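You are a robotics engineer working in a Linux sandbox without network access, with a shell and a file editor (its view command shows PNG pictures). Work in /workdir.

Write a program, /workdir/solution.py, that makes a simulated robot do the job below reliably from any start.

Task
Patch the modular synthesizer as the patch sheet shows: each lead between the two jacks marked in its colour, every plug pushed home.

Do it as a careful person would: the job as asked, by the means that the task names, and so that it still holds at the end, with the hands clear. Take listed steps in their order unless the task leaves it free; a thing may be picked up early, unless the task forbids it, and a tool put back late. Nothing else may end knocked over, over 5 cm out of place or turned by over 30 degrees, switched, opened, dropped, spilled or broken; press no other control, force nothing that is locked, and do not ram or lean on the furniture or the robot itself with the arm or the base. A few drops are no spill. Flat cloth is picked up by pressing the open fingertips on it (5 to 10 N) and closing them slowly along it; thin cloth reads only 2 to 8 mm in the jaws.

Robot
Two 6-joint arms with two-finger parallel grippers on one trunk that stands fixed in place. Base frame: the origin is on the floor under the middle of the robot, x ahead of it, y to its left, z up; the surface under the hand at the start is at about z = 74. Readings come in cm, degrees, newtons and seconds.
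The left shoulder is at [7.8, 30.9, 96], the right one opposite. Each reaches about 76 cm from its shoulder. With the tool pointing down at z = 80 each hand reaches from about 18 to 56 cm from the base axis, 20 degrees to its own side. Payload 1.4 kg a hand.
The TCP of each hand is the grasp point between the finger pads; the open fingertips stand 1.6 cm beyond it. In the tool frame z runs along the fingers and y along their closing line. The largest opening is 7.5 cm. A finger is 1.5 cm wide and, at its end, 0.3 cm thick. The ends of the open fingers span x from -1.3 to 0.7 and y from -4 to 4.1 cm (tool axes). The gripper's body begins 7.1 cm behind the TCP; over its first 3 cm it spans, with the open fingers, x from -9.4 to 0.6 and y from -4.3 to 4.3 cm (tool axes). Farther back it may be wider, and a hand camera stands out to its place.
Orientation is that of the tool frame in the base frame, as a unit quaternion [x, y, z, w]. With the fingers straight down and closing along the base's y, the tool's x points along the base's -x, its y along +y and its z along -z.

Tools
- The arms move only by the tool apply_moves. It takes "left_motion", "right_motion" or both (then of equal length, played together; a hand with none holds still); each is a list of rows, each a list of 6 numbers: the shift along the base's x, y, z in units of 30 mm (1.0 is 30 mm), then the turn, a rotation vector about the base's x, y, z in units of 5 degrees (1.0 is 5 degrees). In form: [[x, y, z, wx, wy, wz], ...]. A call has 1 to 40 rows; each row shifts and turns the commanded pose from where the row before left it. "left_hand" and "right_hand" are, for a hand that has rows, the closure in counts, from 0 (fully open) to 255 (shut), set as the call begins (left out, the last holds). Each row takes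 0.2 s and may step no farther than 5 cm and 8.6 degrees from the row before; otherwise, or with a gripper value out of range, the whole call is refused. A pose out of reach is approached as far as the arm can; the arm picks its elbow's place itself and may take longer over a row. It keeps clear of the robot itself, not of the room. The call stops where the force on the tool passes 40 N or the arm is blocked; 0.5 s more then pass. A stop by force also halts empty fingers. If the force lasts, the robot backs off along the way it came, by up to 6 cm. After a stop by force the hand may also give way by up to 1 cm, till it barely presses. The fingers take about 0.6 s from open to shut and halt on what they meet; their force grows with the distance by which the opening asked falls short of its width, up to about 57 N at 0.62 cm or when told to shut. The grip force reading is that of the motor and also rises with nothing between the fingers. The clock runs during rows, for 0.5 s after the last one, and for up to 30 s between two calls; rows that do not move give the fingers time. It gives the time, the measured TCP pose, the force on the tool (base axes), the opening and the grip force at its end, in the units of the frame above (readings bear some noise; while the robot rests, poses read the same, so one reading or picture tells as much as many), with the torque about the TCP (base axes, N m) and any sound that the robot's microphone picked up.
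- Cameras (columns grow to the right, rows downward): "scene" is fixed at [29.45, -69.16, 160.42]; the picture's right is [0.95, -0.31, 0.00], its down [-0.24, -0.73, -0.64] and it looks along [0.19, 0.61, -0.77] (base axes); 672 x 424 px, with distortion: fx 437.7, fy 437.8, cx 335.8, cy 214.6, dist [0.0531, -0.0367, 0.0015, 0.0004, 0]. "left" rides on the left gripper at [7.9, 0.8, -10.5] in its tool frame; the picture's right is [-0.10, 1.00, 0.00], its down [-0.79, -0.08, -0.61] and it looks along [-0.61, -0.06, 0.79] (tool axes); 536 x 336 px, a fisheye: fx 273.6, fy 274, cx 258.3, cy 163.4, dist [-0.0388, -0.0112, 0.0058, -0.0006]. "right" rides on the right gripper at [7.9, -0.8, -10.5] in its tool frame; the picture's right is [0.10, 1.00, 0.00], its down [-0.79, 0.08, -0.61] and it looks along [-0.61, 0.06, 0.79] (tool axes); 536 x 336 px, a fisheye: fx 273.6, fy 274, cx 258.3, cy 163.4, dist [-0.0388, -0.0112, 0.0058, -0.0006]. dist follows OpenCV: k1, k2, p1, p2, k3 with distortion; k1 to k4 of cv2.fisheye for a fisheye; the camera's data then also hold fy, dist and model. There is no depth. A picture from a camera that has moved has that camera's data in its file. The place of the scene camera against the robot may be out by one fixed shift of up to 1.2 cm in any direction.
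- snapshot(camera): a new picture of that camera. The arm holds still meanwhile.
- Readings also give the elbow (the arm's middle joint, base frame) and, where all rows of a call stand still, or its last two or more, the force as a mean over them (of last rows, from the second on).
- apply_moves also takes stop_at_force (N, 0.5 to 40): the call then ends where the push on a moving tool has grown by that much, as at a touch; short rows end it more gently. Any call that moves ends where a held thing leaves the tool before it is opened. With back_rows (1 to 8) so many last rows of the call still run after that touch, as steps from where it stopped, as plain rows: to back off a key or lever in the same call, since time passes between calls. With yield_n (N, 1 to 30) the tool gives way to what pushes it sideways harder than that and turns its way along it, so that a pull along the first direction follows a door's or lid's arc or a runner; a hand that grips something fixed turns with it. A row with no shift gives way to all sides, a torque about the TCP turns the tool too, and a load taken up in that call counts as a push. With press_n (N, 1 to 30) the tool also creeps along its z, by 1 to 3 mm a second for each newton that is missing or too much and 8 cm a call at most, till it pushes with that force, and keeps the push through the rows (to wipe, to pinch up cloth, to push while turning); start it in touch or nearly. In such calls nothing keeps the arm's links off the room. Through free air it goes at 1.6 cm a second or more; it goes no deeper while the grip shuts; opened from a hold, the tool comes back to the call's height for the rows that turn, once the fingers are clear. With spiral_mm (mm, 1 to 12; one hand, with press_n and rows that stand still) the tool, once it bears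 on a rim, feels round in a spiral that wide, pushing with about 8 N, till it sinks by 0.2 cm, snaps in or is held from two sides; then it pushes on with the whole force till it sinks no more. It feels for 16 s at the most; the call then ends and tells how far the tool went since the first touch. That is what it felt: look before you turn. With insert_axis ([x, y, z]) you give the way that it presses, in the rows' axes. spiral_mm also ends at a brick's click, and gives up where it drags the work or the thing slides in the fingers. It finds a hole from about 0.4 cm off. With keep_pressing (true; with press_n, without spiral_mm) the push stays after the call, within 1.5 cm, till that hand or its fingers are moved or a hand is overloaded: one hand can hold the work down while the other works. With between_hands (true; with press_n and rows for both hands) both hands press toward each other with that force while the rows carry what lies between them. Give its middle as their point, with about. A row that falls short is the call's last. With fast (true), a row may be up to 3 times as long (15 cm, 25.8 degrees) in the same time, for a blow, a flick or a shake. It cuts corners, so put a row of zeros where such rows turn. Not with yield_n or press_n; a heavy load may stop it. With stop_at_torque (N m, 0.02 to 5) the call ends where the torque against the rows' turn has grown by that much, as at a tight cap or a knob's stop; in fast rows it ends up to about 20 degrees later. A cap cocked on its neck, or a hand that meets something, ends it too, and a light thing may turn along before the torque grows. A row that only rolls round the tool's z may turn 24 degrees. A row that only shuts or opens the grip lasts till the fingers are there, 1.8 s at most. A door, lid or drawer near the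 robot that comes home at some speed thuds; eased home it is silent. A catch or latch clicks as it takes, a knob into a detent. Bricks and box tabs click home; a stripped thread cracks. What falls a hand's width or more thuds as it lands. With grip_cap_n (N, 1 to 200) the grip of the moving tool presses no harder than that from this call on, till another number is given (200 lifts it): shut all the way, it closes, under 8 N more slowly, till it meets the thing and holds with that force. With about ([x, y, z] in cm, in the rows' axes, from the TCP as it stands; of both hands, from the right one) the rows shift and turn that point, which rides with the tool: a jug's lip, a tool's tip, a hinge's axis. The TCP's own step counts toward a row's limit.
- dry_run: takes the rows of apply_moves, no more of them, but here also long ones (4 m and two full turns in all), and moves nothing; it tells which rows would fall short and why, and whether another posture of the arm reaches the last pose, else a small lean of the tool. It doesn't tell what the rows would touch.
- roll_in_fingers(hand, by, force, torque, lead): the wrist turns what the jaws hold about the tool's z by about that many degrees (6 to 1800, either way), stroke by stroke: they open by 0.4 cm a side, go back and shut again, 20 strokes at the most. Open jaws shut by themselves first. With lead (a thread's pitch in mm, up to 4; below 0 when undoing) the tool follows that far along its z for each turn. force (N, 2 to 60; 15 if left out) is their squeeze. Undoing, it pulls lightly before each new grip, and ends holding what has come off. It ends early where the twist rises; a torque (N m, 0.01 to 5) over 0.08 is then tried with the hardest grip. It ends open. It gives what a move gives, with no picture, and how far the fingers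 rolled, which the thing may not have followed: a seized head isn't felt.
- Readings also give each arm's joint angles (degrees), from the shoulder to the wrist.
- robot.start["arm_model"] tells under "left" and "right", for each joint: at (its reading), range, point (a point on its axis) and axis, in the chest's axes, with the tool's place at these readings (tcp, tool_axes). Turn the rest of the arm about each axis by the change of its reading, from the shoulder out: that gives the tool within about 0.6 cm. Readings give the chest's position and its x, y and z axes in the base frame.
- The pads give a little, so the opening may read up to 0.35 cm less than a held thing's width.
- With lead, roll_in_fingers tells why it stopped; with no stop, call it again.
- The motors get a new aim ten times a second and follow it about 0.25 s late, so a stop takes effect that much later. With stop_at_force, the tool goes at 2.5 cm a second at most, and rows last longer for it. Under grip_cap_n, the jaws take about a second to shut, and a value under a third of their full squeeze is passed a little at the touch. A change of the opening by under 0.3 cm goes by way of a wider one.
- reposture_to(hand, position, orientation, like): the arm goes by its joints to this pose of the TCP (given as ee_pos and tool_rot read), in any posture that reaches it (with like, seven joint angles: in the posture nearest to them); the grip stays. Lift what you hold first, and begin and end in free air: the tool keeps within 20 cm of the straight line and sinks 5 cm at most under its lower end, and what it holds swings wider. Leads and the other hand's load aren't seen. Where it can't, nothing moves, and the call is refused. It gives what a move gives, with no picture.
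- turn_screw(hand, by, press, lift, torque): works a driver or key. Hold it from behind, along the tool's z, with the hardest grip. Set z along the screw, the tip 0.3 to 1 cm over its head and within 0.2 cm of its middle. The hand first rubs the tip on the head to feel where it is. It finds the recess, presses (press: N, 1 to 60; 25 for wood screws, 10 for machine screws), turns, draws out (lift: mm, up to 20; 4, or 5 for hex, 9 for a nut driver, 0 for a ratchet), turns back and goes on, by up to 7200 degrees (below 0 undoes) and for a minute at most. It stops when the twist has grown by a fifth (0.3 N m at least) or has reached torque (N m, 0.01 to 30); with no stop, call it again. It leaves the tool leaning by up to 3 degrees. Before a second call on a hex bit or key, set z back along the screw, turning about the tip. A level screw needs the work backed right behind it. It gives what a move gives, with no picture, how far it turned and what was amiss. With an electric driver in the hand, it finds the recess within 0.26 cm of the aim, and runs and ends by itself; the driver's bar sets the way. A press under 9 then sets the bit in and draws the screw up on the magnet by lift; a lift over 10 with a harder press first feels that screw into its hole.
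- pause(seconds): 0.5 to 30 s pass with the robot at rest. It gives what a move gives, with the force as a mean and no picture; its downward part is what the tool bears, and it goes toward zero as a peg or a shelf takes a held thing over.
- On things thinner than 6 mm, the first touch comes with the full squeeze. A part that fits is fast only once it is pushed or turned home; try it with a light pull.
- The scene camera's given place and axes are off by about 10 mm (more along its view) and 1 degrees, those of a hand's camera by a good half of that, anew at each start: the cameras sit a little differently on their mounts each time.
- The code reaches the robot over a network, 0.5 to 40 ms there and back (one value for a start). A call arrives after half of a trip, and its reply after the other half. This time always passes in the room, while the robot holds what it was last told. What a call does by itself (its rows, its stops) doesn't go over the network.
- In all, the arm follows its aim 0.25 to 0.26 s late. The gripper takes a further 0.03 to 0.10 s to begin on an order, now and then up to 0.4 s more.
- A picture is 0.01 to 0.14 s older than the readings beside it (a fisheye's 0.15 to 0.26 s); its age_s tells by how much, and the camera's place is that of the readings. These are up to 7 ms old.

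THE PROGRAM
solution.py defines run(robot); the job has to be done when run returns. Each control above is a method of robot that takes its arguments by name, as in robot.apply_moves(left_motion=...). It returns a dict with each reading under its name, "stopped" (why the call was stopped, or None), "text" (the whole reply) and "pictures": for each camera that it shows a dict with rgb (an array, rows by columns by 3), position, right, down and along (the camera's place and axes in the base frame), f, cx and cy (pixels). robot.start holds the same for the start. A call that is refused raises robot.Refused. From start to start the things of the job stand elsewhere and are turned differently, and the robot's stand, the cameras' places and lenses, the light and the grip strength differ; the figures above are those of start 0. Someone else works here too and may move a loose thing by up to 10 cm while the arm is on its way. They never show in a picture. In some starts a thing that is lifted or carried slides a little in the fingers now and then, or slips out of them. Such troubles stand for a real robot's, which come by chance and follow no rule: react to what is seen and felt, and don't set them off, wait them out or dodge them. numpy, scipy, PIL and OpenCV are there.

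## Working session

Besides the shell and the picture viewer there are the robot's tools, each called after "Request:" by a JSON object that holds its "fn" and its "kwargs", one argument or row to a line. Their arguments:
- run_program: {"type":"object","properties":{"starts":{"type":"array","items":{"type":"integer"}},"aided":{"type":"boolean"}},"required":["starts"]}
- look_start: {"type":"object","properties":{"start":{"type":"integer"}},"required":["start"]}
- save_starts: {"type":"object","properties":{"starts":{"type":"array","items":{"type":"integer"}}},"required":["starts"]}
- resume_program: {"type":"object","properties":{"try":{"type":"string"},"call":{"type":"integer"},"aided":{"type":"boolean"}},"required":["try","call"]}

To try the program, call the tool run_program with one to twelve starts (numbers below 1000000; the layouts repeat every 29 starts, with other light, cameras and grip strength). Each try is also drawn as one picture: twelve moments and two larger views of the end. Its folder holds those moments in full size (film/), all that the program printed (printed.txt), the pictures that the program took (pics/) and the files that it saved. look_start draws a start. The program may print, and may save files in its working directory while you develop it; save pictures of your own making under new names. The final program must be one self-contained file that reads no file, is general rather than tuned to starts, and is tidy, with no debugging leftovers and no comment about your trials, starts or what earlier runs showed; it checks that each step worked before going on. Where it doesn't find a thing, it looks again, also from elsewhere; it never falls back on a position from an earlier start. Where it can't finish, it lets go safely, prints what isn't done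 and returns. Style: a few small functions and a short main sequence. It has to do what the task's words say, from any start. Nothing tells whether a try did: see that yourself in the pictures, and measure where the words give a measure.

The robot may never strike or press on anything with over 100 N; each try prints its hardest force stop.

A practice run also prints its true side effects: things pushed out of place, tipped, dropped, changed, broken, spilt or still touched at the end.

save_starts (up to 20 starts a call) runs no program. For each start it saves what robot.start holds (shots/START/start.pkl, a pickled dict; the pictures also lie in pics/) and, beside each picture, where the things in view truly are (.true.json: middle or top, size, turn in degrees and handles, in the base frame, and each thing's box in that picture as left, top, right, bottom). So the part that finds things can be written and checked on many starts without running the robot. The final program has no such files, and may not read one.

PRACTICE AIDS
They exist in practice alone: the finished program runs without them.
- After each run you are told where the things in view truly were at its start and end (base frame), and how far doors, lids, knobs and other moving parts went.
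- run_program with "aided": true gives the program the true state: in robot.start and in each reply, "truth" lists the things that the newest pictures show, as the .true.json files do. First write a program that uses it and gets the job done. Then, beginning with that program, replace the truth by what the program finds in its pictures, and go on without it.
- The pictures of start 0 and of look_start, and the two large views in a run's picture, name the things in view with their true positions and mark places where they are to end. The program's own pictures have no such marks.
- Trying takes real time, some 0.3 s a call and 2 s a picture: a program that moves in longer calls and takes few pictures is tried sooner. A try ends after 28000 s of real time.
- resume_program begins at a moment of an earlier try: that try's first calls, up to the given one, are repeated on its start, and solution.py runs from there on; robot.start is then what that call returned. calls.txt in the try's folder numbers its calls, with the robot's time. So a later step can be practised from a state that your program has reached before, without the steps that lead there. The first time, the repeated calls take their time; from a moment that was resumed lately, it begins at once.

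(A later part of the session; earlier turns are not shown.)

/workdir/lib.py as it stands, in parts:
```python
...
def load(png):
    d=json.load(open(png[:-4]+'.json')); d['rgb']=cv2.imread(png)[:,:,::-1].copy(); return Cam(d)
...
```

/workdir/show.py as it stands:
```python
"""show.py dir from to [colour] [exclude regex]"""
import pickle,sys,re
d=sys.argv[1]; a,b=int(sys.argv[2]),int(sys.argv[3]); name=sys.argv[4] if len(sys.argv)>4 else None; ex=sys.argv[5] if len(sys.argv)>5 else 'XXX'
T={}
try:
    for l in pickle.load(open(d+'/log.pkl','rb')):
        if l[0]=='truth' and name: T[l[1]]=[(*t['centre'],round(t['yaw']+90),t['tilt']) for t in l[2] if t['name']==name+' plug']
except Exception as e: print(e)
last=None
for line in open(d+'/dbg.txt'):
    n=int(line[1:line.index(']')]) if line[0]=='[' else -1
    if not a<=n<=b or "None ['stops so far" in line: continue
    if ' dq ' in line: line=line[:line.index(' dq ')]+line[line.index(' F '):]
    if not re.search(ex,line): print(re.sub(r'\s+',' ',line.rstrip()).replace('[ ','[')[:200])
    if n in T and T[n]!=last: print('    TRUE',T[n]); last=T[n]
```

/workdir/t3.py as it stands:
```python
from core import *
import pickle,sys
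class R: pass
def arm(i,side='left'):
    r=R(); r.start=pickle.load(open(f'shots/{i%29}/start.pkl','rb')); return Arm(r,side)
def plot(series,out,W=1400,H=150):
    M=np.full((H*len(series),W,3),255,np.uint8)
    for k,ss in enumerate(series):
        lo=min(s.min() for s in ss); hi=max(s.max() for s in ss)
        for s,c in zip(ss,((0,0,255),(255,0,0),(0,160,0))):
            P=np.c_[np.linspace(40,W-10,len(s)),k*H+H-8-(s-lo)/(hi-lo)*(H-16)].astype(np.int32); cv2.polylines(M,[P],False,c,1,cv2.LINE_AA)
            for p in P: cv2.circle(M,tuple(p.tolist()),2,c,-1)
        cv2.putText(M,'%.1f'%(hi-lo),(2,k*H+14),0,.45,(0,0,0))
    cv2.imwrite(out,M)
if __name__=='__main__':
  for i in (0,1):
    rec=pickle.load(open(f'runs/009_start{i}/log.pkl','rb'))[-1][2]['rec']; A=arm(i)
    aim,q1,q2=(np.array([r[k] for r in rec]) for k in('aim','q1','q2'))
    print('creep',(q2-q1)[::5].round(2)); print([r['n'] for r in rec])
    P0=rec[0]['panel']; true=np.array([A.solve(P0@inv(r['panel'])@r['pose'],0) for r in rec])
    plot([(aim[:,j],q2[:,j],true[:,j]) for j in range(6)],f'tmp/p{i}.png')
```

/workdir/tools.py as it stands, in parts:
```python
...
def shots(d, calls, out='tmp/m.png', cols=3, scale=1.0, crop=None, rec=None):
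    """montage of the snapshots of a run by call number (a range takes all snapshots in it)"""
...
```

View /workdir/runs/016_start0/film.png

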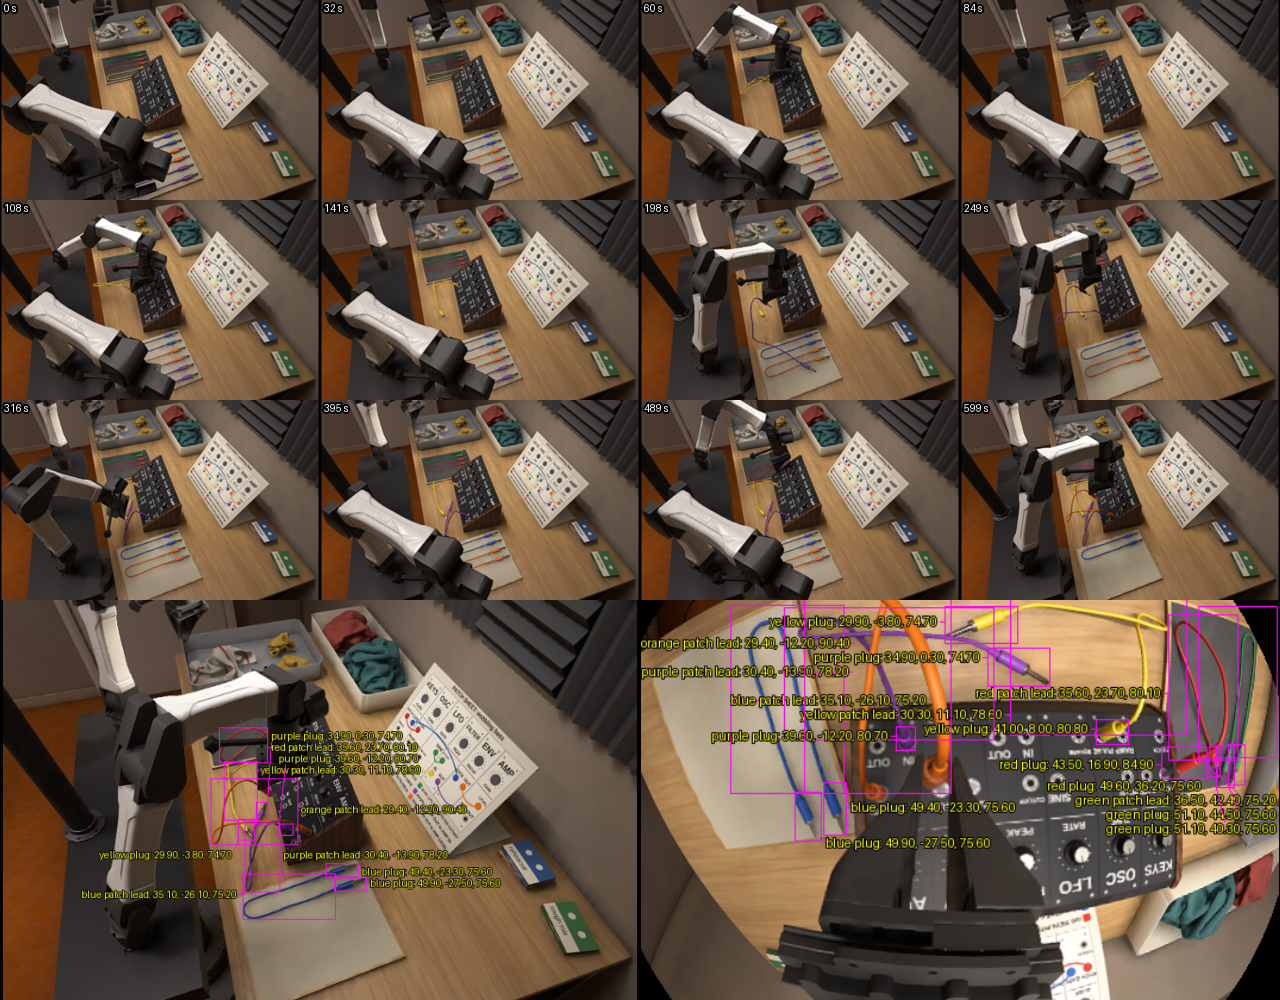

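```bash
cd /workdir && python3 show.py runs/016_start0 0 75 yellow | cut -c1-190
```

```text
[1] move right 5 [25.26 -52.11 99.96] err [0.26 -0.11 -0.04] [0.09 -0.3 0.27] F [-3.6 5.4 -2.9] w 7.51
    TRUE [(51.1, 27.7, 75.6, 0, 90)]
[2] move left 11 [27.9 11.87 98.86] err [-0.1 -0.13 -0.14] [-0.22 0.13 -0.13] F [5.3 -3.8 2.5] w 7.46
[3] mount [-0.09 -0.58 -0.23] [-0.27 -0.11 -0.04] [0.82 0.92]
    TRUE [(51.1, 27.7, 75.6, 0, 90), (51.1, 23.5, 75.6, 0, 90)]
[3] survey left 33 [42.11 0.45 80.66]
[3] error left [0.01 0. 0.08] [-0.06 2.35 0. ]
[4] move left 9 [48.54 2.92 107.13] err [0.06 -0.22 0.13] [-0.13 0.19 -0.41] F [-6.5 8. -4.5] w 7.46
[5] sheet 22 [80.16 -6.83 84.19] [256. 253.11 234.47] [17. 18. 51. 21. 51. 280. 281. 18. 3. 224. 3. 127. 128. 224. 26. 24.] [0.05 0.05 0.66 0.05 0.67 0.39 0.37 0.05 0.61 0.51 0.6 0.34 0.33 0
[5] patch {'yellow': [np.int64(2), np.int64(4)], 'purple': [np.int64(5), np.int64(6)], 'red': [np.int64(8), np.int64(10)], 'blue': [np.int64(9), np.int64(13)], 'green': [np.int64(11), np.int
[6] move left 18 [24.77 51.6 99.74] err [-0.23 -0.4 -0.26] [-0.46 0.8 0.09] F [4.2 5.2 2.8] w 7.46
[7] move right 20 [27.76 0.23 98.72] err [-0.24 -0.24 -0.28] [-0.69 0.6 0.05] F [-5.6 -6.8 -4.3] w 7.51
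[8] mount [-0.23 -0.52 0.47] [0.4 -0.07 0.08] [0.9 0.85]
[8] survey right 33 [41.02 2.67 80.44]
[8] error right [-0.63 -1.65 0.27] [2.94 0.73 -2.9 ]
[9] move right 11 [33.56 -30.27 98.84] err [-0.12 -0.07 -0.16] [0.16 0.17 -0.21] F [4.6 0. 3.3] w 7.51
[10] marks 0
[10] spot purple 1.00 [52.45 -46.86 75.6 ] 0.00
[10] spot purple 0.98 [51.4 -42.51 75.6 ] 0.00
[10] spot blue 1.00 [50.2 -25.26 75.6 ] 0.00
[10] spot blue 0.99 [50.8 -29.46 75.6 ] 0.00
[10] spot orange 1.00 [51.1 -33.81 75.6 ] 0.00
[10] spot orange 0.99 [51.7 -38.01 75.6 ] 0.00
[11] move right 7 [24.83 -52.06 99.86] err [-0.17 -0.06 -0.14] [0.3 0.35 -0.25] F [-3.6 5.2 -2.7] w 7.51
[12] move left 8 [36.47 31.71 98.6 ] err [-0.11 -0.02 -0.4 ] [-0.04 0.3 -0.12] F [7.4 1.6 2.9] w 7.46
[13] marks 37
[13] error left [0.38 -0.44 -0.19] [1.7 1.53 -0.47]
[13] spot yellow 1.00 [50.05 27.61 75.6 ] 0.00
[13] spot yellow 1.00 [50.2 23.26 75.6 ] 0.00
[13] spot red 1.00 [49.9 31.81 75.6 ] 0.00
[13] spot red 1.00 [49.75 35.86 75.6 ] 0.00
[13] spot green 1.00 [49.6 40.21 75.6 ] 0.00
[13] spot green 1.00 [49.45 44.41 75.6 ] 0.00
[13] places {'purple': np.float64(-42.539363319518415), 'blue': np.float64(-29.531699340989874), 'orange': np.float64(-38.03025723893154), 'yellow': np.float64(23.098992147466298), 'red': np
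[14] move left 2 [36.53 31.78 98.76] err [-0.05 0.05 -0.24] [-0.11 0.29 -0.14] F [-7.2 1.1 -3.8] w 7.46
[15] marks 37
[15] error left [0.34 -0.41 -0.18] [1.68 1.42 -0.81]
[15] spot yellow 1.00 [49.9 27.56 75.6 ] 0.00
[15] spot yellow 1.00 [50.05 23.36 75.6 ] 0.00
[15] lookout yellow left 2
[15] plan [(20, 'left', np.int64(2), -10, 0), (90, 'left', np.int64(4), -10, -10)]
[16] move left 9 [42.11 25.25 84.73] err [-0.34 0.15 -0.71] [0.03 1.1 0.22] F [0.6 0.9 2.9] w 3.19
[17] marks 25
[17] error left [0.58 0.11 -0.11] [0.14 2.07 -0.55]
[17] plug 0.98 [48.96 23.22 75.19] [-0. 1.95 0.12]
[18] move left 5 [46.57 24.16 80.1 ] err [-0.57 -0.01 -0.57] [0.12 1.12 0.13] F [-1.6 1.3 3.4] w 3.19
[19] marks 10
[19] error left [0.48 0.26 0.05] [0.2 1.97 -0.27]
[19] plug 1.00 [48.25 23.35 75.67] [-0. 2.36 0.13]
[20] move left 4 [47.63 23.85 77.8 ] err [-0.63 0.03 -0.53] [0.03 1.04 0.18] F [1.4 1.5 4. ] w 3.19
[21] marks 0
[21] plug 0.83 [48.06 23.35 75.81] [0.01 1.6 0.09]
[22] move left 2 [47.93 23.53 76.84] err [-0.05 0.01 0.14] [0.08 -0.69 0.07] F [0. 2. 5.4] w 3.19
[24] move left 4 [48.21 23.48 82.04] err [0.34 -0. 0.27] [-0.2 -0.24 0.18] F [-0.2 1. -4. ] w 1.26
    TRUE [(51.3, 29.3, 75.6, 1, 90), (51.3, 23.4, 80.7, 0, 90)]
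[25] move left 20 [32.85 7.91 94.1 ] err [-0.02 -0.22 -0.1 ] [-0.06 0.25 -0.02] F [-7.7 5.9 -3.6] w 1.26
    TRUE [(50.8, 29.4, 75.6, 32, 89), (34.4, 8.1, 91.2, -11, 36)]
[26] marks 24
    TRUE [(50.5, 29.3, 75.6, 31, 89), (34.4, 8.1, 91.2, -11, 36)]
[26] error left [-0.58 0.08 -0.1 ] [0.71 1.66 -0.65]
[26] held 0.75 True 1.26 [-0.19 0. 1.19] [46.91 0.44]
[26] tip -10 [-9.24 -0.39 0.7 ] (0, 0)
[27] move left 7 [36.81 7.86 89.14] err [0.15 -0.1 -0.13] [-0.26 -0.68 -0.38] F [-8.8 3.9 -1.6] w 1.26
    TRUE [(41.8, 24.3, 75.6, 25, 90), (37.1, 8.1, 86.2, -12, 36)]
[28] marks 24
[28] error left [-0.34 0.04 -0.16] [0.62 2.01 -0.69]
[28] held 0.75 True 1.26 [-0.21 0.01 1.2 ] [46.84 0.29]
[28] tip -3.70 [-3.67 -0.18 -0.05] (0, 0)
[29] move left 4 [38.15 7.76 87.33] err [0.23 -0.14 -0.14] [-0.26 -0.62 -0.23] F [-9. 4.2 -0.9] w 1.26
    TRUE [(41.8, 24.4, 75.6, 25, 90), (38.7, 8.0, 84.3, -12, 36)]
[30] marks 26
[30] error left [-0.32 0.02 -0.16] [0.84 2.01 -0.57]
[30] held 0.75 True 1.26 [-0.24 0.01 1.2 ] [46.93 -0.03]
[30] tip -1.47 [-1.19 -0.25 0.16] (0, 0)
[31] move left 2 [38.25 7.82 86.77] err [-0.15 -0.06 -0.01] [0.11 0.14 0.02] F [-9.1 4. -1.3] w 1.26
    TRUE [(41.8, 24.3, 75.6, 25, 90), (38.8, 8.1, 83.7, -11, 36)]
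[32] marks 26
[32] error left [-0.36 0.02 -0.14] [0.81 1.85 -0.53]
[32] held 0.78 True 1.26 [-0.22 0.01 1.19] [46.94 -0.1 ]
[32] tip -0.60 [-0.65 -0.06 -0.11] (0, 0)
[33] move left 4 [39.43 7.7 85.34] err [-0.13 -0.13 0.21] [-0.18 0. -0.4 ] F [-10.2 5.4 -0.4] w 1.26
    TRUE [(41.8, 24.4, 75.6, 21, 90), (39.9, 8.1, 82.3, -12, 35)]
[34] marks 24
[34] error left [-0.3 0.12 -0.16] [0.7 2.01 -0.61]
[34] held 0.75 True 1.26 [-0.24 0.01 1.19] [47.04 -0.23]
[34] tip 1.40 [1.1 -0.08 -0.05] (0, 0)
[37] move left 9 [38.8 7.94 84.35] err [-0.26 0.14 -0.4 ] [0.23 0.59 0.06] F [7.5 -4.2 -0.8] w 2.39
    TRUE [(41.9, 24.2, 75.6, 21, 90), (39.8, 8.1, 82.3, -10, 37)]
[38] marks 25
[38] error left [-0.07 0.44 0.19] [-0. 2.8 -0.32]
[40] push 18 False [2.52 0.39 -0.7 ] [0.45 0.61 0.6 ] [-10.6 3.2 7.4] [-1.12 2.02 0.25 -6.25 3.48 -0.14]
    TRUE [(41.9, 24.2, 75.6, 22, 90), (40.2, 8.1, 81.7, -7, 37)]
[41] push 26 False [2.66 0.45 -0.68] [0.41 0.5 0.75] [-13.1 1. 11.9] [-1.7 3.25 0.4 -9.53 5.28 -0.2 ]
    TRUE [(41.9, 24.2, 75.6, 22, 90), (40.3, 8.1, 81.6, -7, 37)]
[42] push 32 False [2.85 0.48 -0.67] [0.31 0.38 0.81] [-14.4 1.9 16.3] [-2.11 4.12 0.52 -11.75 6.71 -0.14]
    TRUE [(41.9, 24.2, 75.6, 22, 90), (40.3, 8.1, 81.5, -7, 37)]
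[43] push 38 False [3.49 0.52 -0.64] [0. 0.15 0.98] [-15.2 1.7 17.4] [-2.41 4.29 0.84 -13.46 8.04 -0.29]
    TRUE [(41.9, 24.2, 75.6, 22, 90), (40.7, 8.1, 81.0, -7, 37)]
[44] !! apply_moves None ['heard: snap']
    TRUE [(41.9, 24.2, 75.6, 22, 90), (40.9, 8.0, 80.8, -7, 38)]
[44] push 44 True [3.83 0.54 -0.64] [-0.04 -0.09 0.88] [-14.5 -1. 21.5] [-2.72 4.96 0.95 -15.48 9.37 -0.23]
[47] move left 7 [35.91 8.05 95.66] err [0.08 -0.1 0.32] [-0.25 -0.46 0.08] F [0.1 1.2 -2.3] w 2.38
    TRUE [(41.9, 24.2, 75.6, 22, 90), (40.9, 8.0, 80.8, -7, 36)]
[47] HOME yellow 2
[48] move left 9 [36.23 31.85 98.86] err [-0.34 0.12 -0.14] [-0.05 0.63 0.2 ] F [5.8 -0.4 2.1] w 7.44
[49] marks 9
[49] spot yellow 1.00 [40.45 25.03 75.6 ] 20.00
[49] spot yellow 0.77 [35.8 1.63 75.6 ] -30.00
[49] lookout yellow left 1
[49] plan [(10, 'left', np.int64(4), 0, -10), (19, 'right', np.int64(4), 5, 5)]
[50] move left 10 [32.78 22.55 84.85] err [-0.53 0.11 -0.75] [0.29 1.25 0.04] F [0.2 2.2 3.4] w 3.17
[51] marks 19
[51] error left [0.58 0.13 0.01] [-0.93 2.61 0.52]
[51] plug 0.96 [40.06 23.07 75.1 ] [-0.22 1.24 23.11]
[52] move left 5 [37.74 22.38 80.02] err [-0.6 0.04 -0.63] [0.43 1.24 -0.5 ] F [-2. -0.7 4.3] w 3.17
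[53] marks 15
[53] error left [0.55 -0. 0.08] [-0.56 2.34 0.99]
[53] plug 1.00 [39.19 22.87 75.71] [-0.46 2.3 23.5 ]
[54] move left 4 [38.5 23.15 77.73] err [-0.68 0.28 -0.52] [0.43 1.23 -0.2 ] F [0.2 0.3 4.5] w 3.17
    TRUE [(41.9, 24.3, 75.6, 26, 90), (40.9, 8.0, 80.8, -7, 36)]
[55] marks 10
[55] error left [0.54 0.18 0.22] [-0.73 2.4 1.15]
[55] plug 0.93 [38.9 22.75 75.75] [-0.33 1.73 26.23]
[56] move left 3 [39.06 22.48 76.54] err [0.23 -0.24 0.05] [-0.26 -0.25 -0.28] F [-2.8 1.7 4.2] w 3.17
[58] move left 4 [39.44 22.34 81.84] err [0.34 -0.11 0.27] [-0.24 -0.53 -0.05] F [1.3 1. -5.4] w 1.28
    TRUE [(42.4, 24.0, 80.8, 25, 90), (40.9, 8.0, 80.8, -7, 36)]
[59] move left 21 [32.32 -0.31 93.97] err [0.01 0.12 -0.13] [0.76 -0.01 -0.08] F [-7.3 7.9 -4.5] w 1.29
    TRUE [(34.3, 0.1, 91.2, 41, 37), (40.9, 8.0, 80.8, -7, 36)]
[60] marks 25
[60] error left [-0.83 0.18 -0.05] [-0.24 1.5 -0.88]
[60] held 0.65 True 1.29 [-1.58 0.06 1.42] [43.76 -3.76]
[60] tip -10 [-7.66 -0.24 1.25] (0, 0)
[61] move left 6 [36.12 -0.32 89.94] err [0.12 0.1 -0.08] [0.23 0.05 -0.11] F [-9.6 7.7 -2.5] w 1.29
    TRUE [(36.3, -0.2, 87.0, 42, 32), (40.9, 8.0, 80.8, -7, 36)]
[62] marks 23
[62] error left [-0.7 0.03 -0.13] [-0.01 1.59 -0.8 ]
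[62] held 0.61 True 1.29 [-1.66 0.04 1.5 ] [42.87 -4. ]
[62] tip -3.06 [-2.99 -0.09 0.06] (0, 0)
[63] move left 3 [37.27 -0.43 88.47] err [0.18 0.04 -0.12] [0.29 -0.09 -0.27] F [-10.3 7.5 -1.9] w 1.29
    TRUE [(37.5, -0.1, 85.5, 42, 31), (40.9, 8.0, 80.8, -7, 36)]
[64] marks 24
[64] error left [-0.67 0.02 -0.19] [0.15 1.73 -0.72]
[64] held 0.62 True 1.29 [-1.7 0.05 1.57] [41.71 -3.92]
[64] tip -1.19 [-0.98 0.02 0.2 ] (0, 0)
[65] move left 2 [37.54 -0.43 88.21] err [0.08 0.05 0.04] [0.33 -0.19 -0.21] F [-10.5 7.3 -1.4] w 1.29
    TRUE [(37.8, -0.1, 85.2, 42, 30), (40.9, 8.0, 80.8, -7, 36)]
[66] marks 24
[66] error left [-0.67 0.07 -0.17] [0.2 1.71 -0.71]
[66] held 0.61 True 1.29 [-1.76 0.05 1.62] [41.28 -3.84]
[66] tip -0.60 [-0.49 0.11 0.13] (0, 0)
[67] move left 3 [38.66 -0.56 86.62] err [0.05 -0.04 0.01] [0.23 -0.19 -0.35] F [-3.4 1.4 0.7] w 1.29
    TRUE [(38.8, -0.3, 83.6, 42, 30), (40.9, 8.0, 80.8, -7, 36)]
[68] marks 23
[68] error left [-0.63 0.12 -0.16] [0.1 1.77 -0.87]
[68] held 0.61 True 1.29 [-1.74 0.05 1.58] [41.85 -3.94]
[68] tip 1.40 [1.36 0.03 -0.02] (0, 0)
[71] move left 11 [38.64 -0.58 84. ] err [-0.21 0.15 -0.56] [0.51 0.73 0.25] F [7.2 -6. -0.9] w 2.49
    TRUE [(29.7, -3.9, 74.7, -72, 90), (40.9, 8.0, 80.8, -7, 36)]
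[72] marks 26
[72] error left [-0.46 0.57 0.35] [-0.74 2.64 -0.38]
[73] TROUBLE the yellow plug did not stay in its jack
[75] move left 6 [34.63 -0.33 98.34] err [0.09 -0.12 0.34] [-0.35 -0.23 0.2 ] F [-1.1 0.5 -3.1] w 2.39
```

```bash
cd /workdir && python3 show.py runs/016_start0 108 135 purple "marks|error|held" | cut -c1-150 | grep -v "^    TRUE" | head -30; python3 show.py runs/016_start0 255 325 red "marks|error|move" | cut -c1-150 | awk '/TRUE/{t=$0; next} /held/{h=$0; next} {print $0, substr(h,index(h,"held")+4), substr(t,9,38)}'
```

```text
[109] move right 4 [48.61 -42.83 82.98] err [0.42 -0.07 0.3 ] [-0.14 -0.41 0.04] F [-0.5 0.4 -4.9] w 1.27
[110] move right 23 [31.98 -12.34 93.98] err [0.2 -0.2 -0.12] [-0.14 -0.01 0.26] F [-5.7 -4.7 -2.2] w 1.27
[111] tip -10 [-10.42 0.27 0.24] (0, 0)
[112] move right 8 [35.55 -12.54 88.52] err [-0.12 -0.21 -0.61] [-0.39 0.62 0.22] F [0.4 2. 2.1] w 1.30
[113] tip -4.17 [-4.08 -0.04 -0.67] (0, 0)
[114] move right 4 [37.56 -12.21 86.83] err [0.39 0.2 -0.13] [-0.16 -0.55 0.2 ] F [-7.8 -2.7 -0.4] w 1.30
[115] tip -1.63 [-1.23 0.33 0.09] (0, 0)
[116] move right 2 [37.53 -12.49 85.71] err [-0.21 -0.05 -0.43] [-0.08 0.2 0.02] F [-0.3 0.7 2.2] w 1.30
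[117] tip -0.60 [-0.39 -0.08 -0.44] (0, 0)
[118] move right 2 [38.04 -12.37 86.39] err [0.29 0.07 0.28] [0.03 -0.33 -0.02] F [-1.7 0.5 -2.6] w 1.30
[119] tip -0.60 [-0.44 0.14 0.46] (0, 0)
[120] move right 2 [37.59 -12.48 86. ] err [-0.15 -0.04 -0.14] [0.04 0.56 0.23] F [-6.8 -2.3 -0.4] w 1.30
[121] tip -0.60 [-0.62 -0.11 -0.03] (0, 0)
[122] move right 4 [38.97 -12.49 84.68] err [0.08 0.01 0.17] [0.27 -0.21 0.19] F [-9.3 -3.8 1.4] w 1.30
[123] tip 1.40 [1.15 0.03 -0.01] (0, 0)
[126] move right 8 [38.15 -12.51 84.46] err [-0.11 -0.09 -0.32] [-0.13 0.67 -0.02] F [7.2 2.8 0.4] w 2.39
[129] push 18 False [2.83 -0.44 -0.33] [0.27 0.9 0.41] [-6.5 0.3 6.4] [-0.81 1.58 -0. -5.86 3.86 -0.4 ]
[130] push 26 False [3.08 -0.52 -0.34] [0.22 0.79 0.31] [-8.7 0.6 11. ] [-1.33 2.56 0.08 -8.91 5.65 -0.47]
[131] push 32 False [3.85 -0.55 -0.33] [0.32 0.21 -0.01] [-9.1 2.3 12. ] [-1.5 2.42 0.05 -10. 6.83 -0.67]
[132] !! apply_moves None ['heard: snap']
[132] push 38 True [4.18 -0.62 -0.32] [0.53 -0.01 -0.12] [-9.2 3.1 14.7] [-1.87 2.98 0.12 -11.99 8.12 -0.87]
[135] move right 7 [35.33 -12.73 95.38] err [0.03 0.04 0.19] [0.35 -0.36 -0.2 ] F [0. -1.6 -3.5] w 2.39
[135] HOME purple 6
[258] tip -10 [-10.21 -0.48 -0.02] (0, 0)  0.70 True 1.27 [-0.19 -0.02 0.92] [49.05 -0.33]  [(49.9, 36.4, 75.7, 54, 82), (37.7, 1
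[260] tip -4.08 [-3.63 -0.53 -0.17] (0, 0)  0.73 True 1.27 [-0.48 0. 0.99] [49.92 -4.2 ]  [(49.8, 36.3, 75.6, 33, 90), (41.5, 1
[262] tip -1.45 [-1.1 0.25 0.28] (0, 0)  0.66 True 1.27 [-0.54 0. 0.99] [50.13 -4.32]  [(49.8, 36.3, 75.6, 33, 90), (43.2, 1
[264] tip -0.60 [-0.26 0.26 0.07] (0, 0)  0.65 True 1.27 [-0.64 0. 1. ] [50.16 -4.39]  [(49.8, 36.3, 75.6, 33, 90), (43.4, 1
[266] tip -0.60 [-0.25 0.53 -0.69] (0, 0)  0.69 True 1.27 [-0.72 0.01 1.03] [49.62 -4.39]  [(49.8, 36.3, 75.6, 33, 90), (42.8, 1
[268] tip -0.60 [-0.59 0.23 0.27] (0, 0)  0.69 True 1.27 [-0.71 0.01 1.03] [49.59 -4.3 ]  [(49.8, 36.3, 75.6, 33, 90), (43.3, 1
[270] tip -0.60 [-0.3 0.28 0.03] (0, 0)  0.69 True 1.27 [-0.86 0.02 1.08] [48.46 -4.26]  [(49.8, 36.3, 75.6, 33, 90), (43.1, 1
[272] tip -0.60 [-0.46 0.17 0.2 ] (0, 0)  0.69 True 1.27 [-0.85 0.02 1.06] [49.19 -4.3 ]  [(49.8, 36.3, 75.6, 33, 90), (43.3, 1
[274] tip -0.60 [0.1 0.49 -0.57] (0, 0)  0.66 True 1.27 [-0.9 0.03 1.08] [48.98 -4.27]  [(49.8, 36.3, 75.6, 33, 90), (43.0, 1
[276] tip -0.60 [-0.17 0.36 0.03] (0, 0)  0.71 True 1.27 [-0.93 0.03 1.11] [48.05 -4.26]  [(49.8, 36.3, 75.6, 33, 90), (43.2, 1
[278] tip -0.60 [-0.35 0.34 0.14] (0, 0)  0.68 True 1.27 [-1.01 0.04 1.11] [48.47 -4.07]  [(49.8, 36.3, 75.6, 33, 90), (43.2, 1
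[280] tip -0.60 [0.1 0.53 -0.66] (0, 0)  0.73 True 1.27 [-1.1 0.05 1.14] [48.39 -3.95]  [(49.8, 36.3, 75.6, 33, 90), (42.8, 1
[282] tip -0.60 [-0.05 0.33 0.13] (0, 0)  0.69 True 1.27 [-1.13 0.06 1.23] [45.76 -3.8 ]  [(49.8, 36.3, 75.6, 33, 90), (43.1, 1
[284] tip -0.60 [-0.46 0.2 0.15] (0, 0)  0.67 True 1.27 [-1.15 0.06 1.2 ] [46.53 -3.85]  [(49.8, 36.3, 75.6, 33, 90), (43.1, 1
[286] tip -0.60 [-0.09 0.42 -0.4 ] (0, 0)  0.68 True 1.27 [-1.08 0.06 1.26] [44.23 -4.01]  [(49.8, 36.3, 75.6, 33, 90), (42.7, 1
[288] tip -0.60 [-0.55 0.09 0.27] (0, 0)  0.68 True 1.27 [-1.07 0.06 1.25] [44.21 -4.12]  [(49.8, 36.3, 75.6, 33, 90), (43.0, 1
[290] tip -0.60 [-0.44 0.25 -0.45] (0, 0)  0.74 True 1.27 [-1.15 0.07 1.16] [48.16 -3.63]  [(49.8, 36.3, 75.6, 33, 90), (42.9, 1
[292] tip -0.60 [0.01 0.61 -0.45] (0, 0)  0.51 True 1.27 [-1.14 0.06 1.23] [45.71 -3.94]  [(49.8, 36.3, 75.6, 33, 90), (42.8, 1
[294] tip -0.60 [-0.41 0.26 0.23] (0, 0)  0.74 True 1.27 [-1.19 0.06 1.17] [47.89 -3.75]  [(49.8, 36.3, 75.6, 33, 90), (43.2, 1
[296] tip -0.60 [-0.16 0.45 -0.09] (0, 0)  0.63 True 1.27 [-1.17 0.07 1.28] [44.44 -3.75]  [(49.8, 36.3, 75.6, 33, 90), (42.8, 1
[298] tip -0.60 [-0.55 -0.03 0.23] (0, 0)  0.62 True 1.27 [-1.11 0.06 1.21] [46.22 -4.08]  [(49.8, 36.3, 75.6, 34, 90), (43.1, 1
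[300] tip -0.60 [-0.25 0.22 -0.84] (0, 0)  0.68 True 1.27 [-1.14 0.07 1.15] [48.26 -3.8 ]  [(49.8, 36.3, 75.6, 34, 90), (42.7, 1
[302] tip -0.60 [-0.22 0.43 -0.27] (0, 0)  0.69 True 1.27 [-1.11 0.07 1.17] [47.16 -3.78]  [(49.8, 36.3, 75.6, 34, 90), (42.8, 1
[304] tip -0.60 [-0.42 0.23 0.55] (0, 0)  0.65 True 1.27 [-1.07 0.07 1.22] [45.21 -3.99]  [(49.8, 36.3, 75.6, 34, 90), (43.2, 1
[306] tip -0.60 [-0.41 0.01 0.27] (0, 0)  0.71 True 1.27 [-1.08 0.07 1.24] [44.47 -4.11]  [(49.8, 36.3, 75.6, 34, 90), (43.0, 1
[308] tip -0.60 [-0.6 0.15 -0.33] (0, 0)  0.74 True 1.27 [-1.12 0.07 1.15] [48.05 -3.72]  [(49.8, 36.3, 75.6, 34, 90), (42.9, 1
[310] tip -0.60 [-0.12 0.45 -0.41] (0, 0)  0.68 True 1.27 [-1.11 0.08 1.18] [47.23 -3.74]  [(49.8, 36.3, 75.6, 34, 90), (42.8, 1
[312] tip -0.60 [-0.42 0.2 0.56] (0, 0)  0.72 True 1.27 [-1.09 0.07 1.22] [45.31 -4. ]  [(49.8, 36.3, 75.6, 34, 90), (43.2, 1
[314] tip -0.60 [-0.45 0.19 -0.18] (0, 0)  0.69 True 1.27 [-1.13 0.07 1.16] [47.9 -3.87]  [(49.8, 36.3, 75.6, 34, 90), (42.9, 1
[316] tip -0.60 [-0.26 0.29 -0.55] (0, 0)  0.66 True 1.27 [-1.08 0.07 1.15] [47.72 -3.94]  [(49.8, 36.3, 75.6, 34, 90), (42.7, 1
[318] tip -0.60 [-0.35 0.09 0.13] (0, 0)  0.71 True 1.27 [-1.01 0.07 1.15] [46.84 -4.15]  [(49.8, 36.3, 75.6, 34, 90), (43.1, 1
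[320] tip 1.40 [0.92 -0.03 0.13] (0, 0)  0.67 True 1.27 [-1.04 0.07 1.2 ] [45.67 -4.1 ]  [(49.9, 36.2, 75.6, 41, 90), (43.8, 1
```

```bash
cd /workdir && cat t16.py && python3 -c "
from t3 import *
a=arm(0); print(a.limits, a.points.round(1), a.axes.round(2), a.home.round(2), a.zero)
import json; print(json.dumps(json.load(open('shots/0/pics/000_scene.true.json')))[:2500])"
```

```text
import pickle,sys,numpy as np,itertools
seqs=[]
for d in sys.argv[1:]:
  log=pickle.load(open(d+'/log.pkl','rb'))
  for side in ('left','right'):
    seqs.append([l[2]['step'] for l in log if l[0]=='  move' and l[2]['step'][0]==side])
def ev(gb,gd,gf,keep):
    E=[[] for _ in range(6)]
    for S in seqs:
        bias=np.array([-.05,-.15,-.2,.15,0,0]); band=np.array([.3,1.15,.85,.65,.55,.6]); last=np.zeros(6); lw=np.zeros(6)
        for _,pace,dq,lag,err in S:
            w=np.sign(dq); act=abs(dq)>.3
            p=bias+w*band; p=np.where(w==lw,p+keep*(last-p),p); e=lag-p
            if pace<=2:
                for j in range(6):
                    if act[j]: E[j].append(e[j])
            g=act*(1 if pace<=2 else gf); e=np.clip(lag-bias-w*band,-.5,.5)
            bias=bias+gb*g*e; band=band+gd*g*w*e; last=lag; lw=np.where(act,w,lw)*(pace<=2)
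    return np.array([np.percentile(np.abs(e),75) for e in E])
for a in ((0,0,0,0),(.1,.1,0,0),(.2,.1,0,0),(.3,.1,0,0),(.2,.2,0,0),(.2,.1,.5,0),(.2,.05,1,0),(.1,.1,0,.4),(.2,.1,0,.4),(.2,.1,0,.8),(0,0,0,.5)): print(a,ev(*a).round(2))
[[-148.  173.]
 [ -88.  118.]
 [   2.  175.]
 [ -88.   88.]
 [   2.  178.]
 [-118.  118.]] [[  6.   30.   91.9]
 [  7.8  30.9  96. ]
 [ 10.6  32.2 122.2]
 [ 33.   43.1 125.9]
 [ 36.6  44.8 118.5]
 [ 33.   43.1 115. ]] [[ 0.    0.   -1.  ]
 [-0.44  0.9   0.  ]
 [-0.44  0.9   0.  ]
 [-0.44  0.9   0.  ]
 [ 0.9   0.44 -0.  ]
 [ 0.    0.    1.  ]] [[-1.0000e+00 -1.0000e-02 -0.0000e+00  2.8590e+01]
 [-1.0000e-02  1.0000e+00 -0.0000e+00  4.3030e+01]
 [ 0.0000e+00 -0.0000e+00 -1.0000e+00  1.0189e+02]
 [ 0.0000e+00  0.0000e+00  0.0000e+00  1.0000e+00]] [-25.85   6.67  88.72  84.72  90.03 -25.3 ]
{"time_s": 0.0, "things": [{"name": "red patch lead", "centre": [36.5, 34.0, 75.2], "corners": [[27.4, 32.3, 75.1], [47.4, 31.9, 75.6], [47.4, 36.1, 75.6], [27.3, 35.7, 75.1]], "top_z": 75.6, "box": [220, 127, 291, 151]}, {"name": "red plug", "centre": [51.1, 36.1, 75.6], "size": [1.4, 1.4, 7.8], "yaw": -90.0, "tilt": 90, "foot_top_z": [74.9, 76.4], "box": [287, 121, 311, 129]}, {"name": "red plug", "centre": [51.1, 31.9, 75.6], "size": [1.4, 1.4, 7.8], "yaw": -90.0, "tilt": 90, "foot_top_z": [74.9, 76.3], "box": [290, 130, 315, 138]}, {"name": "blue patch lead", "centre": [34.8, -25.9, 75.2], "corners": [[25.8, -27.9, 75.1], [45.8, -27.6, 75.6], [45.6, -23.4, 75.6], [25.5, -24.5, 75.1]], "top_z": 75.6, "box": [312, 290, 350, 315]}, {"name": "blue plug", "centre": [49.3, -23.3, 75.6], "size": [1.4, 1.4, 7.8], "yaw": -88.0, "tilt": 90, "foot_top_z": [74.9, 76.4], "box": [342, 279, 375, 293]}, {"name": "blue plug", "centre": [49.5, -27.5, 75.6], "size": [1.4, 1.4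, 7.8], "yaw": -88.0, "tilt": 90, "foot_top_z": [74.9, 76.3], "box": [350, 295, 383, 308]}, {"name": "yellow patch lead", "centre": [36.5, 25.6, 75.2], "corners": [[27.0, 24.3, 75.1], [47.4, 23.5, 75.6], [47.4, 27.7, 75.6], [26.9, 27.0, 75.1]], "top_z": 75.6, "box": [224, 144, 295, 170]}, {"name": "yellow plug", "centre": [51.1, 27.7, 75.6], "size": [1.4, 1.4, 7.8], "yaw": -90.0, "tilt": 90, "foot_top_z": [74.9, 76.4]}, {"name": "green patch lead", "centre": [36.5, 42.4, 75.2], "corners": [[27.3, 40.6, 75.1], [47.4, 40.3, 75.6], [47.4, 44.5, 75.6], [26.9, 43.8, 75.1]], "top_z": 75.6, "box": [215, 111, 285, 134]}, {"name": "green plug", "centre": [51.1, 44.5, 75.6], "size": [1.4, 1.4, 7.8], "yaw": -90.0, "tilt": 90, "foot_top_z": [74.9, 76.3], "box": [281, 106, 305, 113]}, {"name": "green plug", "centre": [51.1, 40.3, 75.6], "size": [1.4, 1.4, 7.8], "yaw": -90.0, "tilt": 90, "foot_top_z": [74.9, 76.4], "box": [284, 114, 308, 121]}, {"name": "purple patch lead", "centre": [35.5, -42.7, 75.2], "corners": [[26.0, -44.4, 75.1], [46.4, -44.4, 75.6], [46.3, -40.2, 75.6], [25.8, -41.7, 75.1]], "top_z": 75.6, "box": [283, 360, 382, 419]}, {"name": "purple plug", "centre": [50.0, -40.0, 75.6], "size": [1.4, 1.4, 7.8], "yaw": -88.0, "tilt": 90, "foot_top_z": [74.9, 76.4], "box": [372, 347, 408, 362]}, {"name": "purple plug", "centre": [50.1, -44.2, 75.6], "size": [1.4, 1.4, 7.8], "yaw": -88.0, "tilt": 90, "foot_top_z": [74.9, 76.3], "box": [381, 366, 418, 383]}, {"name": "orange patch lead", "centre": [35.1, -3
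```

```bash
cd /workdir && python3 show.py runs/016_start0 174 183 purple | cut -c1-260; python3 show.py runs/016_start1 48 56 yellow | cut -c1-200; python3 -c "
from tools import *
import pickle
r0=pickle.load(open('runs/016_start0/rec.pkl','rb'))
print(r0[180][2]['text'][:900])
shots('runs/016_start0',range(175,185),'tmp/m.png',2,rec=r0)
shots('runs/016_start1',range(48,56),'tmp/m2.png',2)"
```

```text
[174] move right 10 [33.5 -30.35 98.77] err [-0.18 -0.15 -0.23] [0.08 0.2 -0.07] F [5.5 1.2 2.7] w 7.51
    TRUE [(39.6, -12.2, 80.7, -9, 36), (32.9, -1.5, 74.8, 70, 85)]
[175] marks 7
[175] spot purple 0.96 [32.65 -5.85 75.6 ] 60.00
[175] spot purple 0.70 [38.5 -8.55 75.6 ] 40.00
[175] lookout purple right 1
[175] plan [(0, 'right', np.int64(5), 0, 0)]
[176] move right 15 [28.36 -12.72 84.97] err [-0.49 -0.29 -0.63] [-0.64 1.15 0.08] F [0.8 -1.3 3.7] w 3.21
[177] marks 0
[177] plug 0.64 [33.59 -3.26 75.23] [4.73 -8.2 63.22]
[178] move right 8 [31.58 -6.5 79.45] err [-0.72 -0.71 -0.9 ] [-1.29 2.03 -0.3 ] F [1.6 -0.9 3.6] w 3.21
    TRUE [(39.6, -12.2, 80.7, -9, 35), (33.3, 0.3, 74.7, 68, 90)]
[179] marks 0
[179] plug 0.74 [33.58 -2.07 75.24] [7.99 -14.18 67.41]
[180] !! apply_moves stopped in row 9 (right hand): the force on the tool passed its limit at 42 N (the readings are from after the stop); the commanded pose is now the measured one ['stops so far: 1,
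    TRUE [(39.6, -12.2, 80.7, -9, 35), (34.6, 1.0, 74.7, 71, 90)]
[180] TROUBLE the right arm was held up
[182] move right 9 [28.47 -4.86 98.65] err [0.08 -0.15 0.65] [0.4 -1.31 0.42] F [0.4 -1.2 -4.3] w 2.40
    TRUE [(39.6, -12.2, 80.7, -9, 35), (35.1, 0.4, 74.7, 62, 90)]
[183] move right 16 [33.53 -29.96 98.68] err [-0.15 0.25 -0.32] [0.13 0.65 0.64] F [-6.1 1.1 -3.9] w 7.47
[48] move left 9 [35.52 52.35 98.88] err [-0.12 0.14 -0.12] [0.03 0.51 0.02] F [-6.1 -5.3 -4.4] w 7.48
    TRUE [(43.4, 44.4, 75.6, 28, 90), (40.8, 27.9, 80.7, -15, 36)]
[49] marks 35
[49] error left [0.02 0.76 -0.23] [3.17 -4.13 -0.73]
[49] spot yellow 1.00 [42.58 44.48 75.6 ] 30.00
[49] spot yellow 0.69 [35.23 21.23 75.6 ] -40.00
[49] lookout yellow left 1
[49] plan [(40, 'left', np.int64(4), -20, 0)]
[50] move left 12 [33.75 43.37 84.34] err [-0.53 -0.28 -0.66] [-0.69 1.33 0.31] F [0.4 0.2 3.4] w 3.24
[51] marks 21
[51] error left [-0.57 0.22 -0.76] [4.55 -1.78 0.06]
[51] plug 0.96 [41.7 43.85 75.36] [-1.19 4.46 28.25]
[52] move left 5 [38.77 44.52 80.03] err [-0.65 -0.24 -0.64] [-0.65 1.18 0.1 ] F [-0.6 1. 3.5] w 3.24
[53] marks 9
[53] plug 0.97 [41.27 43.32 75.65] [-0.32 1.01 28.41]
[54] move left 5 [40.17 43.92 77.8 ] err [-0.59 -0.24 -0.55] [-0.67 1.21 0.23] F [-0.3 2.8 4.6] w 3.24
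[55] marks 0
[55] plug 0.00 [40.82 43.14 75.79] [0.15 -1. 28.32]
[55] TROUBLE the yellow plug is not where it was
clock: 290.4
left_ee_pos: [24.97, 51.66, 100.17]
left_tool_rot: [-0.211, 0.975, 0.007, 0.064]
left_wrist_force: [0.3, 0.0, 0.2]
left_mean force: [-0.86, -1.36, -0.63]
left_moment: [0.06, 0.02, -0.02]
left_width: 7.48
left_gripper_force: 0.0
left_joint angles: [-47.5, 6.4, 0.0, 92.0, 75.0, 86.4, -22.9]
left_elbow: [9.31, 33.59, 122.1]
right_ee_pos: [30.93, -4.74, 76.71]
right_tool_rot: [-0.447, 0.742, 0.304, 0.396]
right_wrist_force: [-0.4, -0.1, 7.3]
right_mean force: [-1.27, -7.28, 35.2]
right_moment: [-1.77, 0.84, 0.02]
right_width: 3.19
right_gripper_force: 0.1
right_joint angles: [33.2, 32.8, 0.0, 154.8, -62.3, 59.9, -13.1]
right_elbow: [19.79, -20.99, 118.05]
right joints allow a turn about the tool's z of: [130.0, -70.0]
chest position: [-0.01, 0.01, 96.02]
chest axes: [[1.0, 0.0, 0.0001], [0.0, 1.0, -0.0001], [-0.0001, 0.0001, 1.0]]
stops so far: 1, the hardest at 42 N
stopped in 
```

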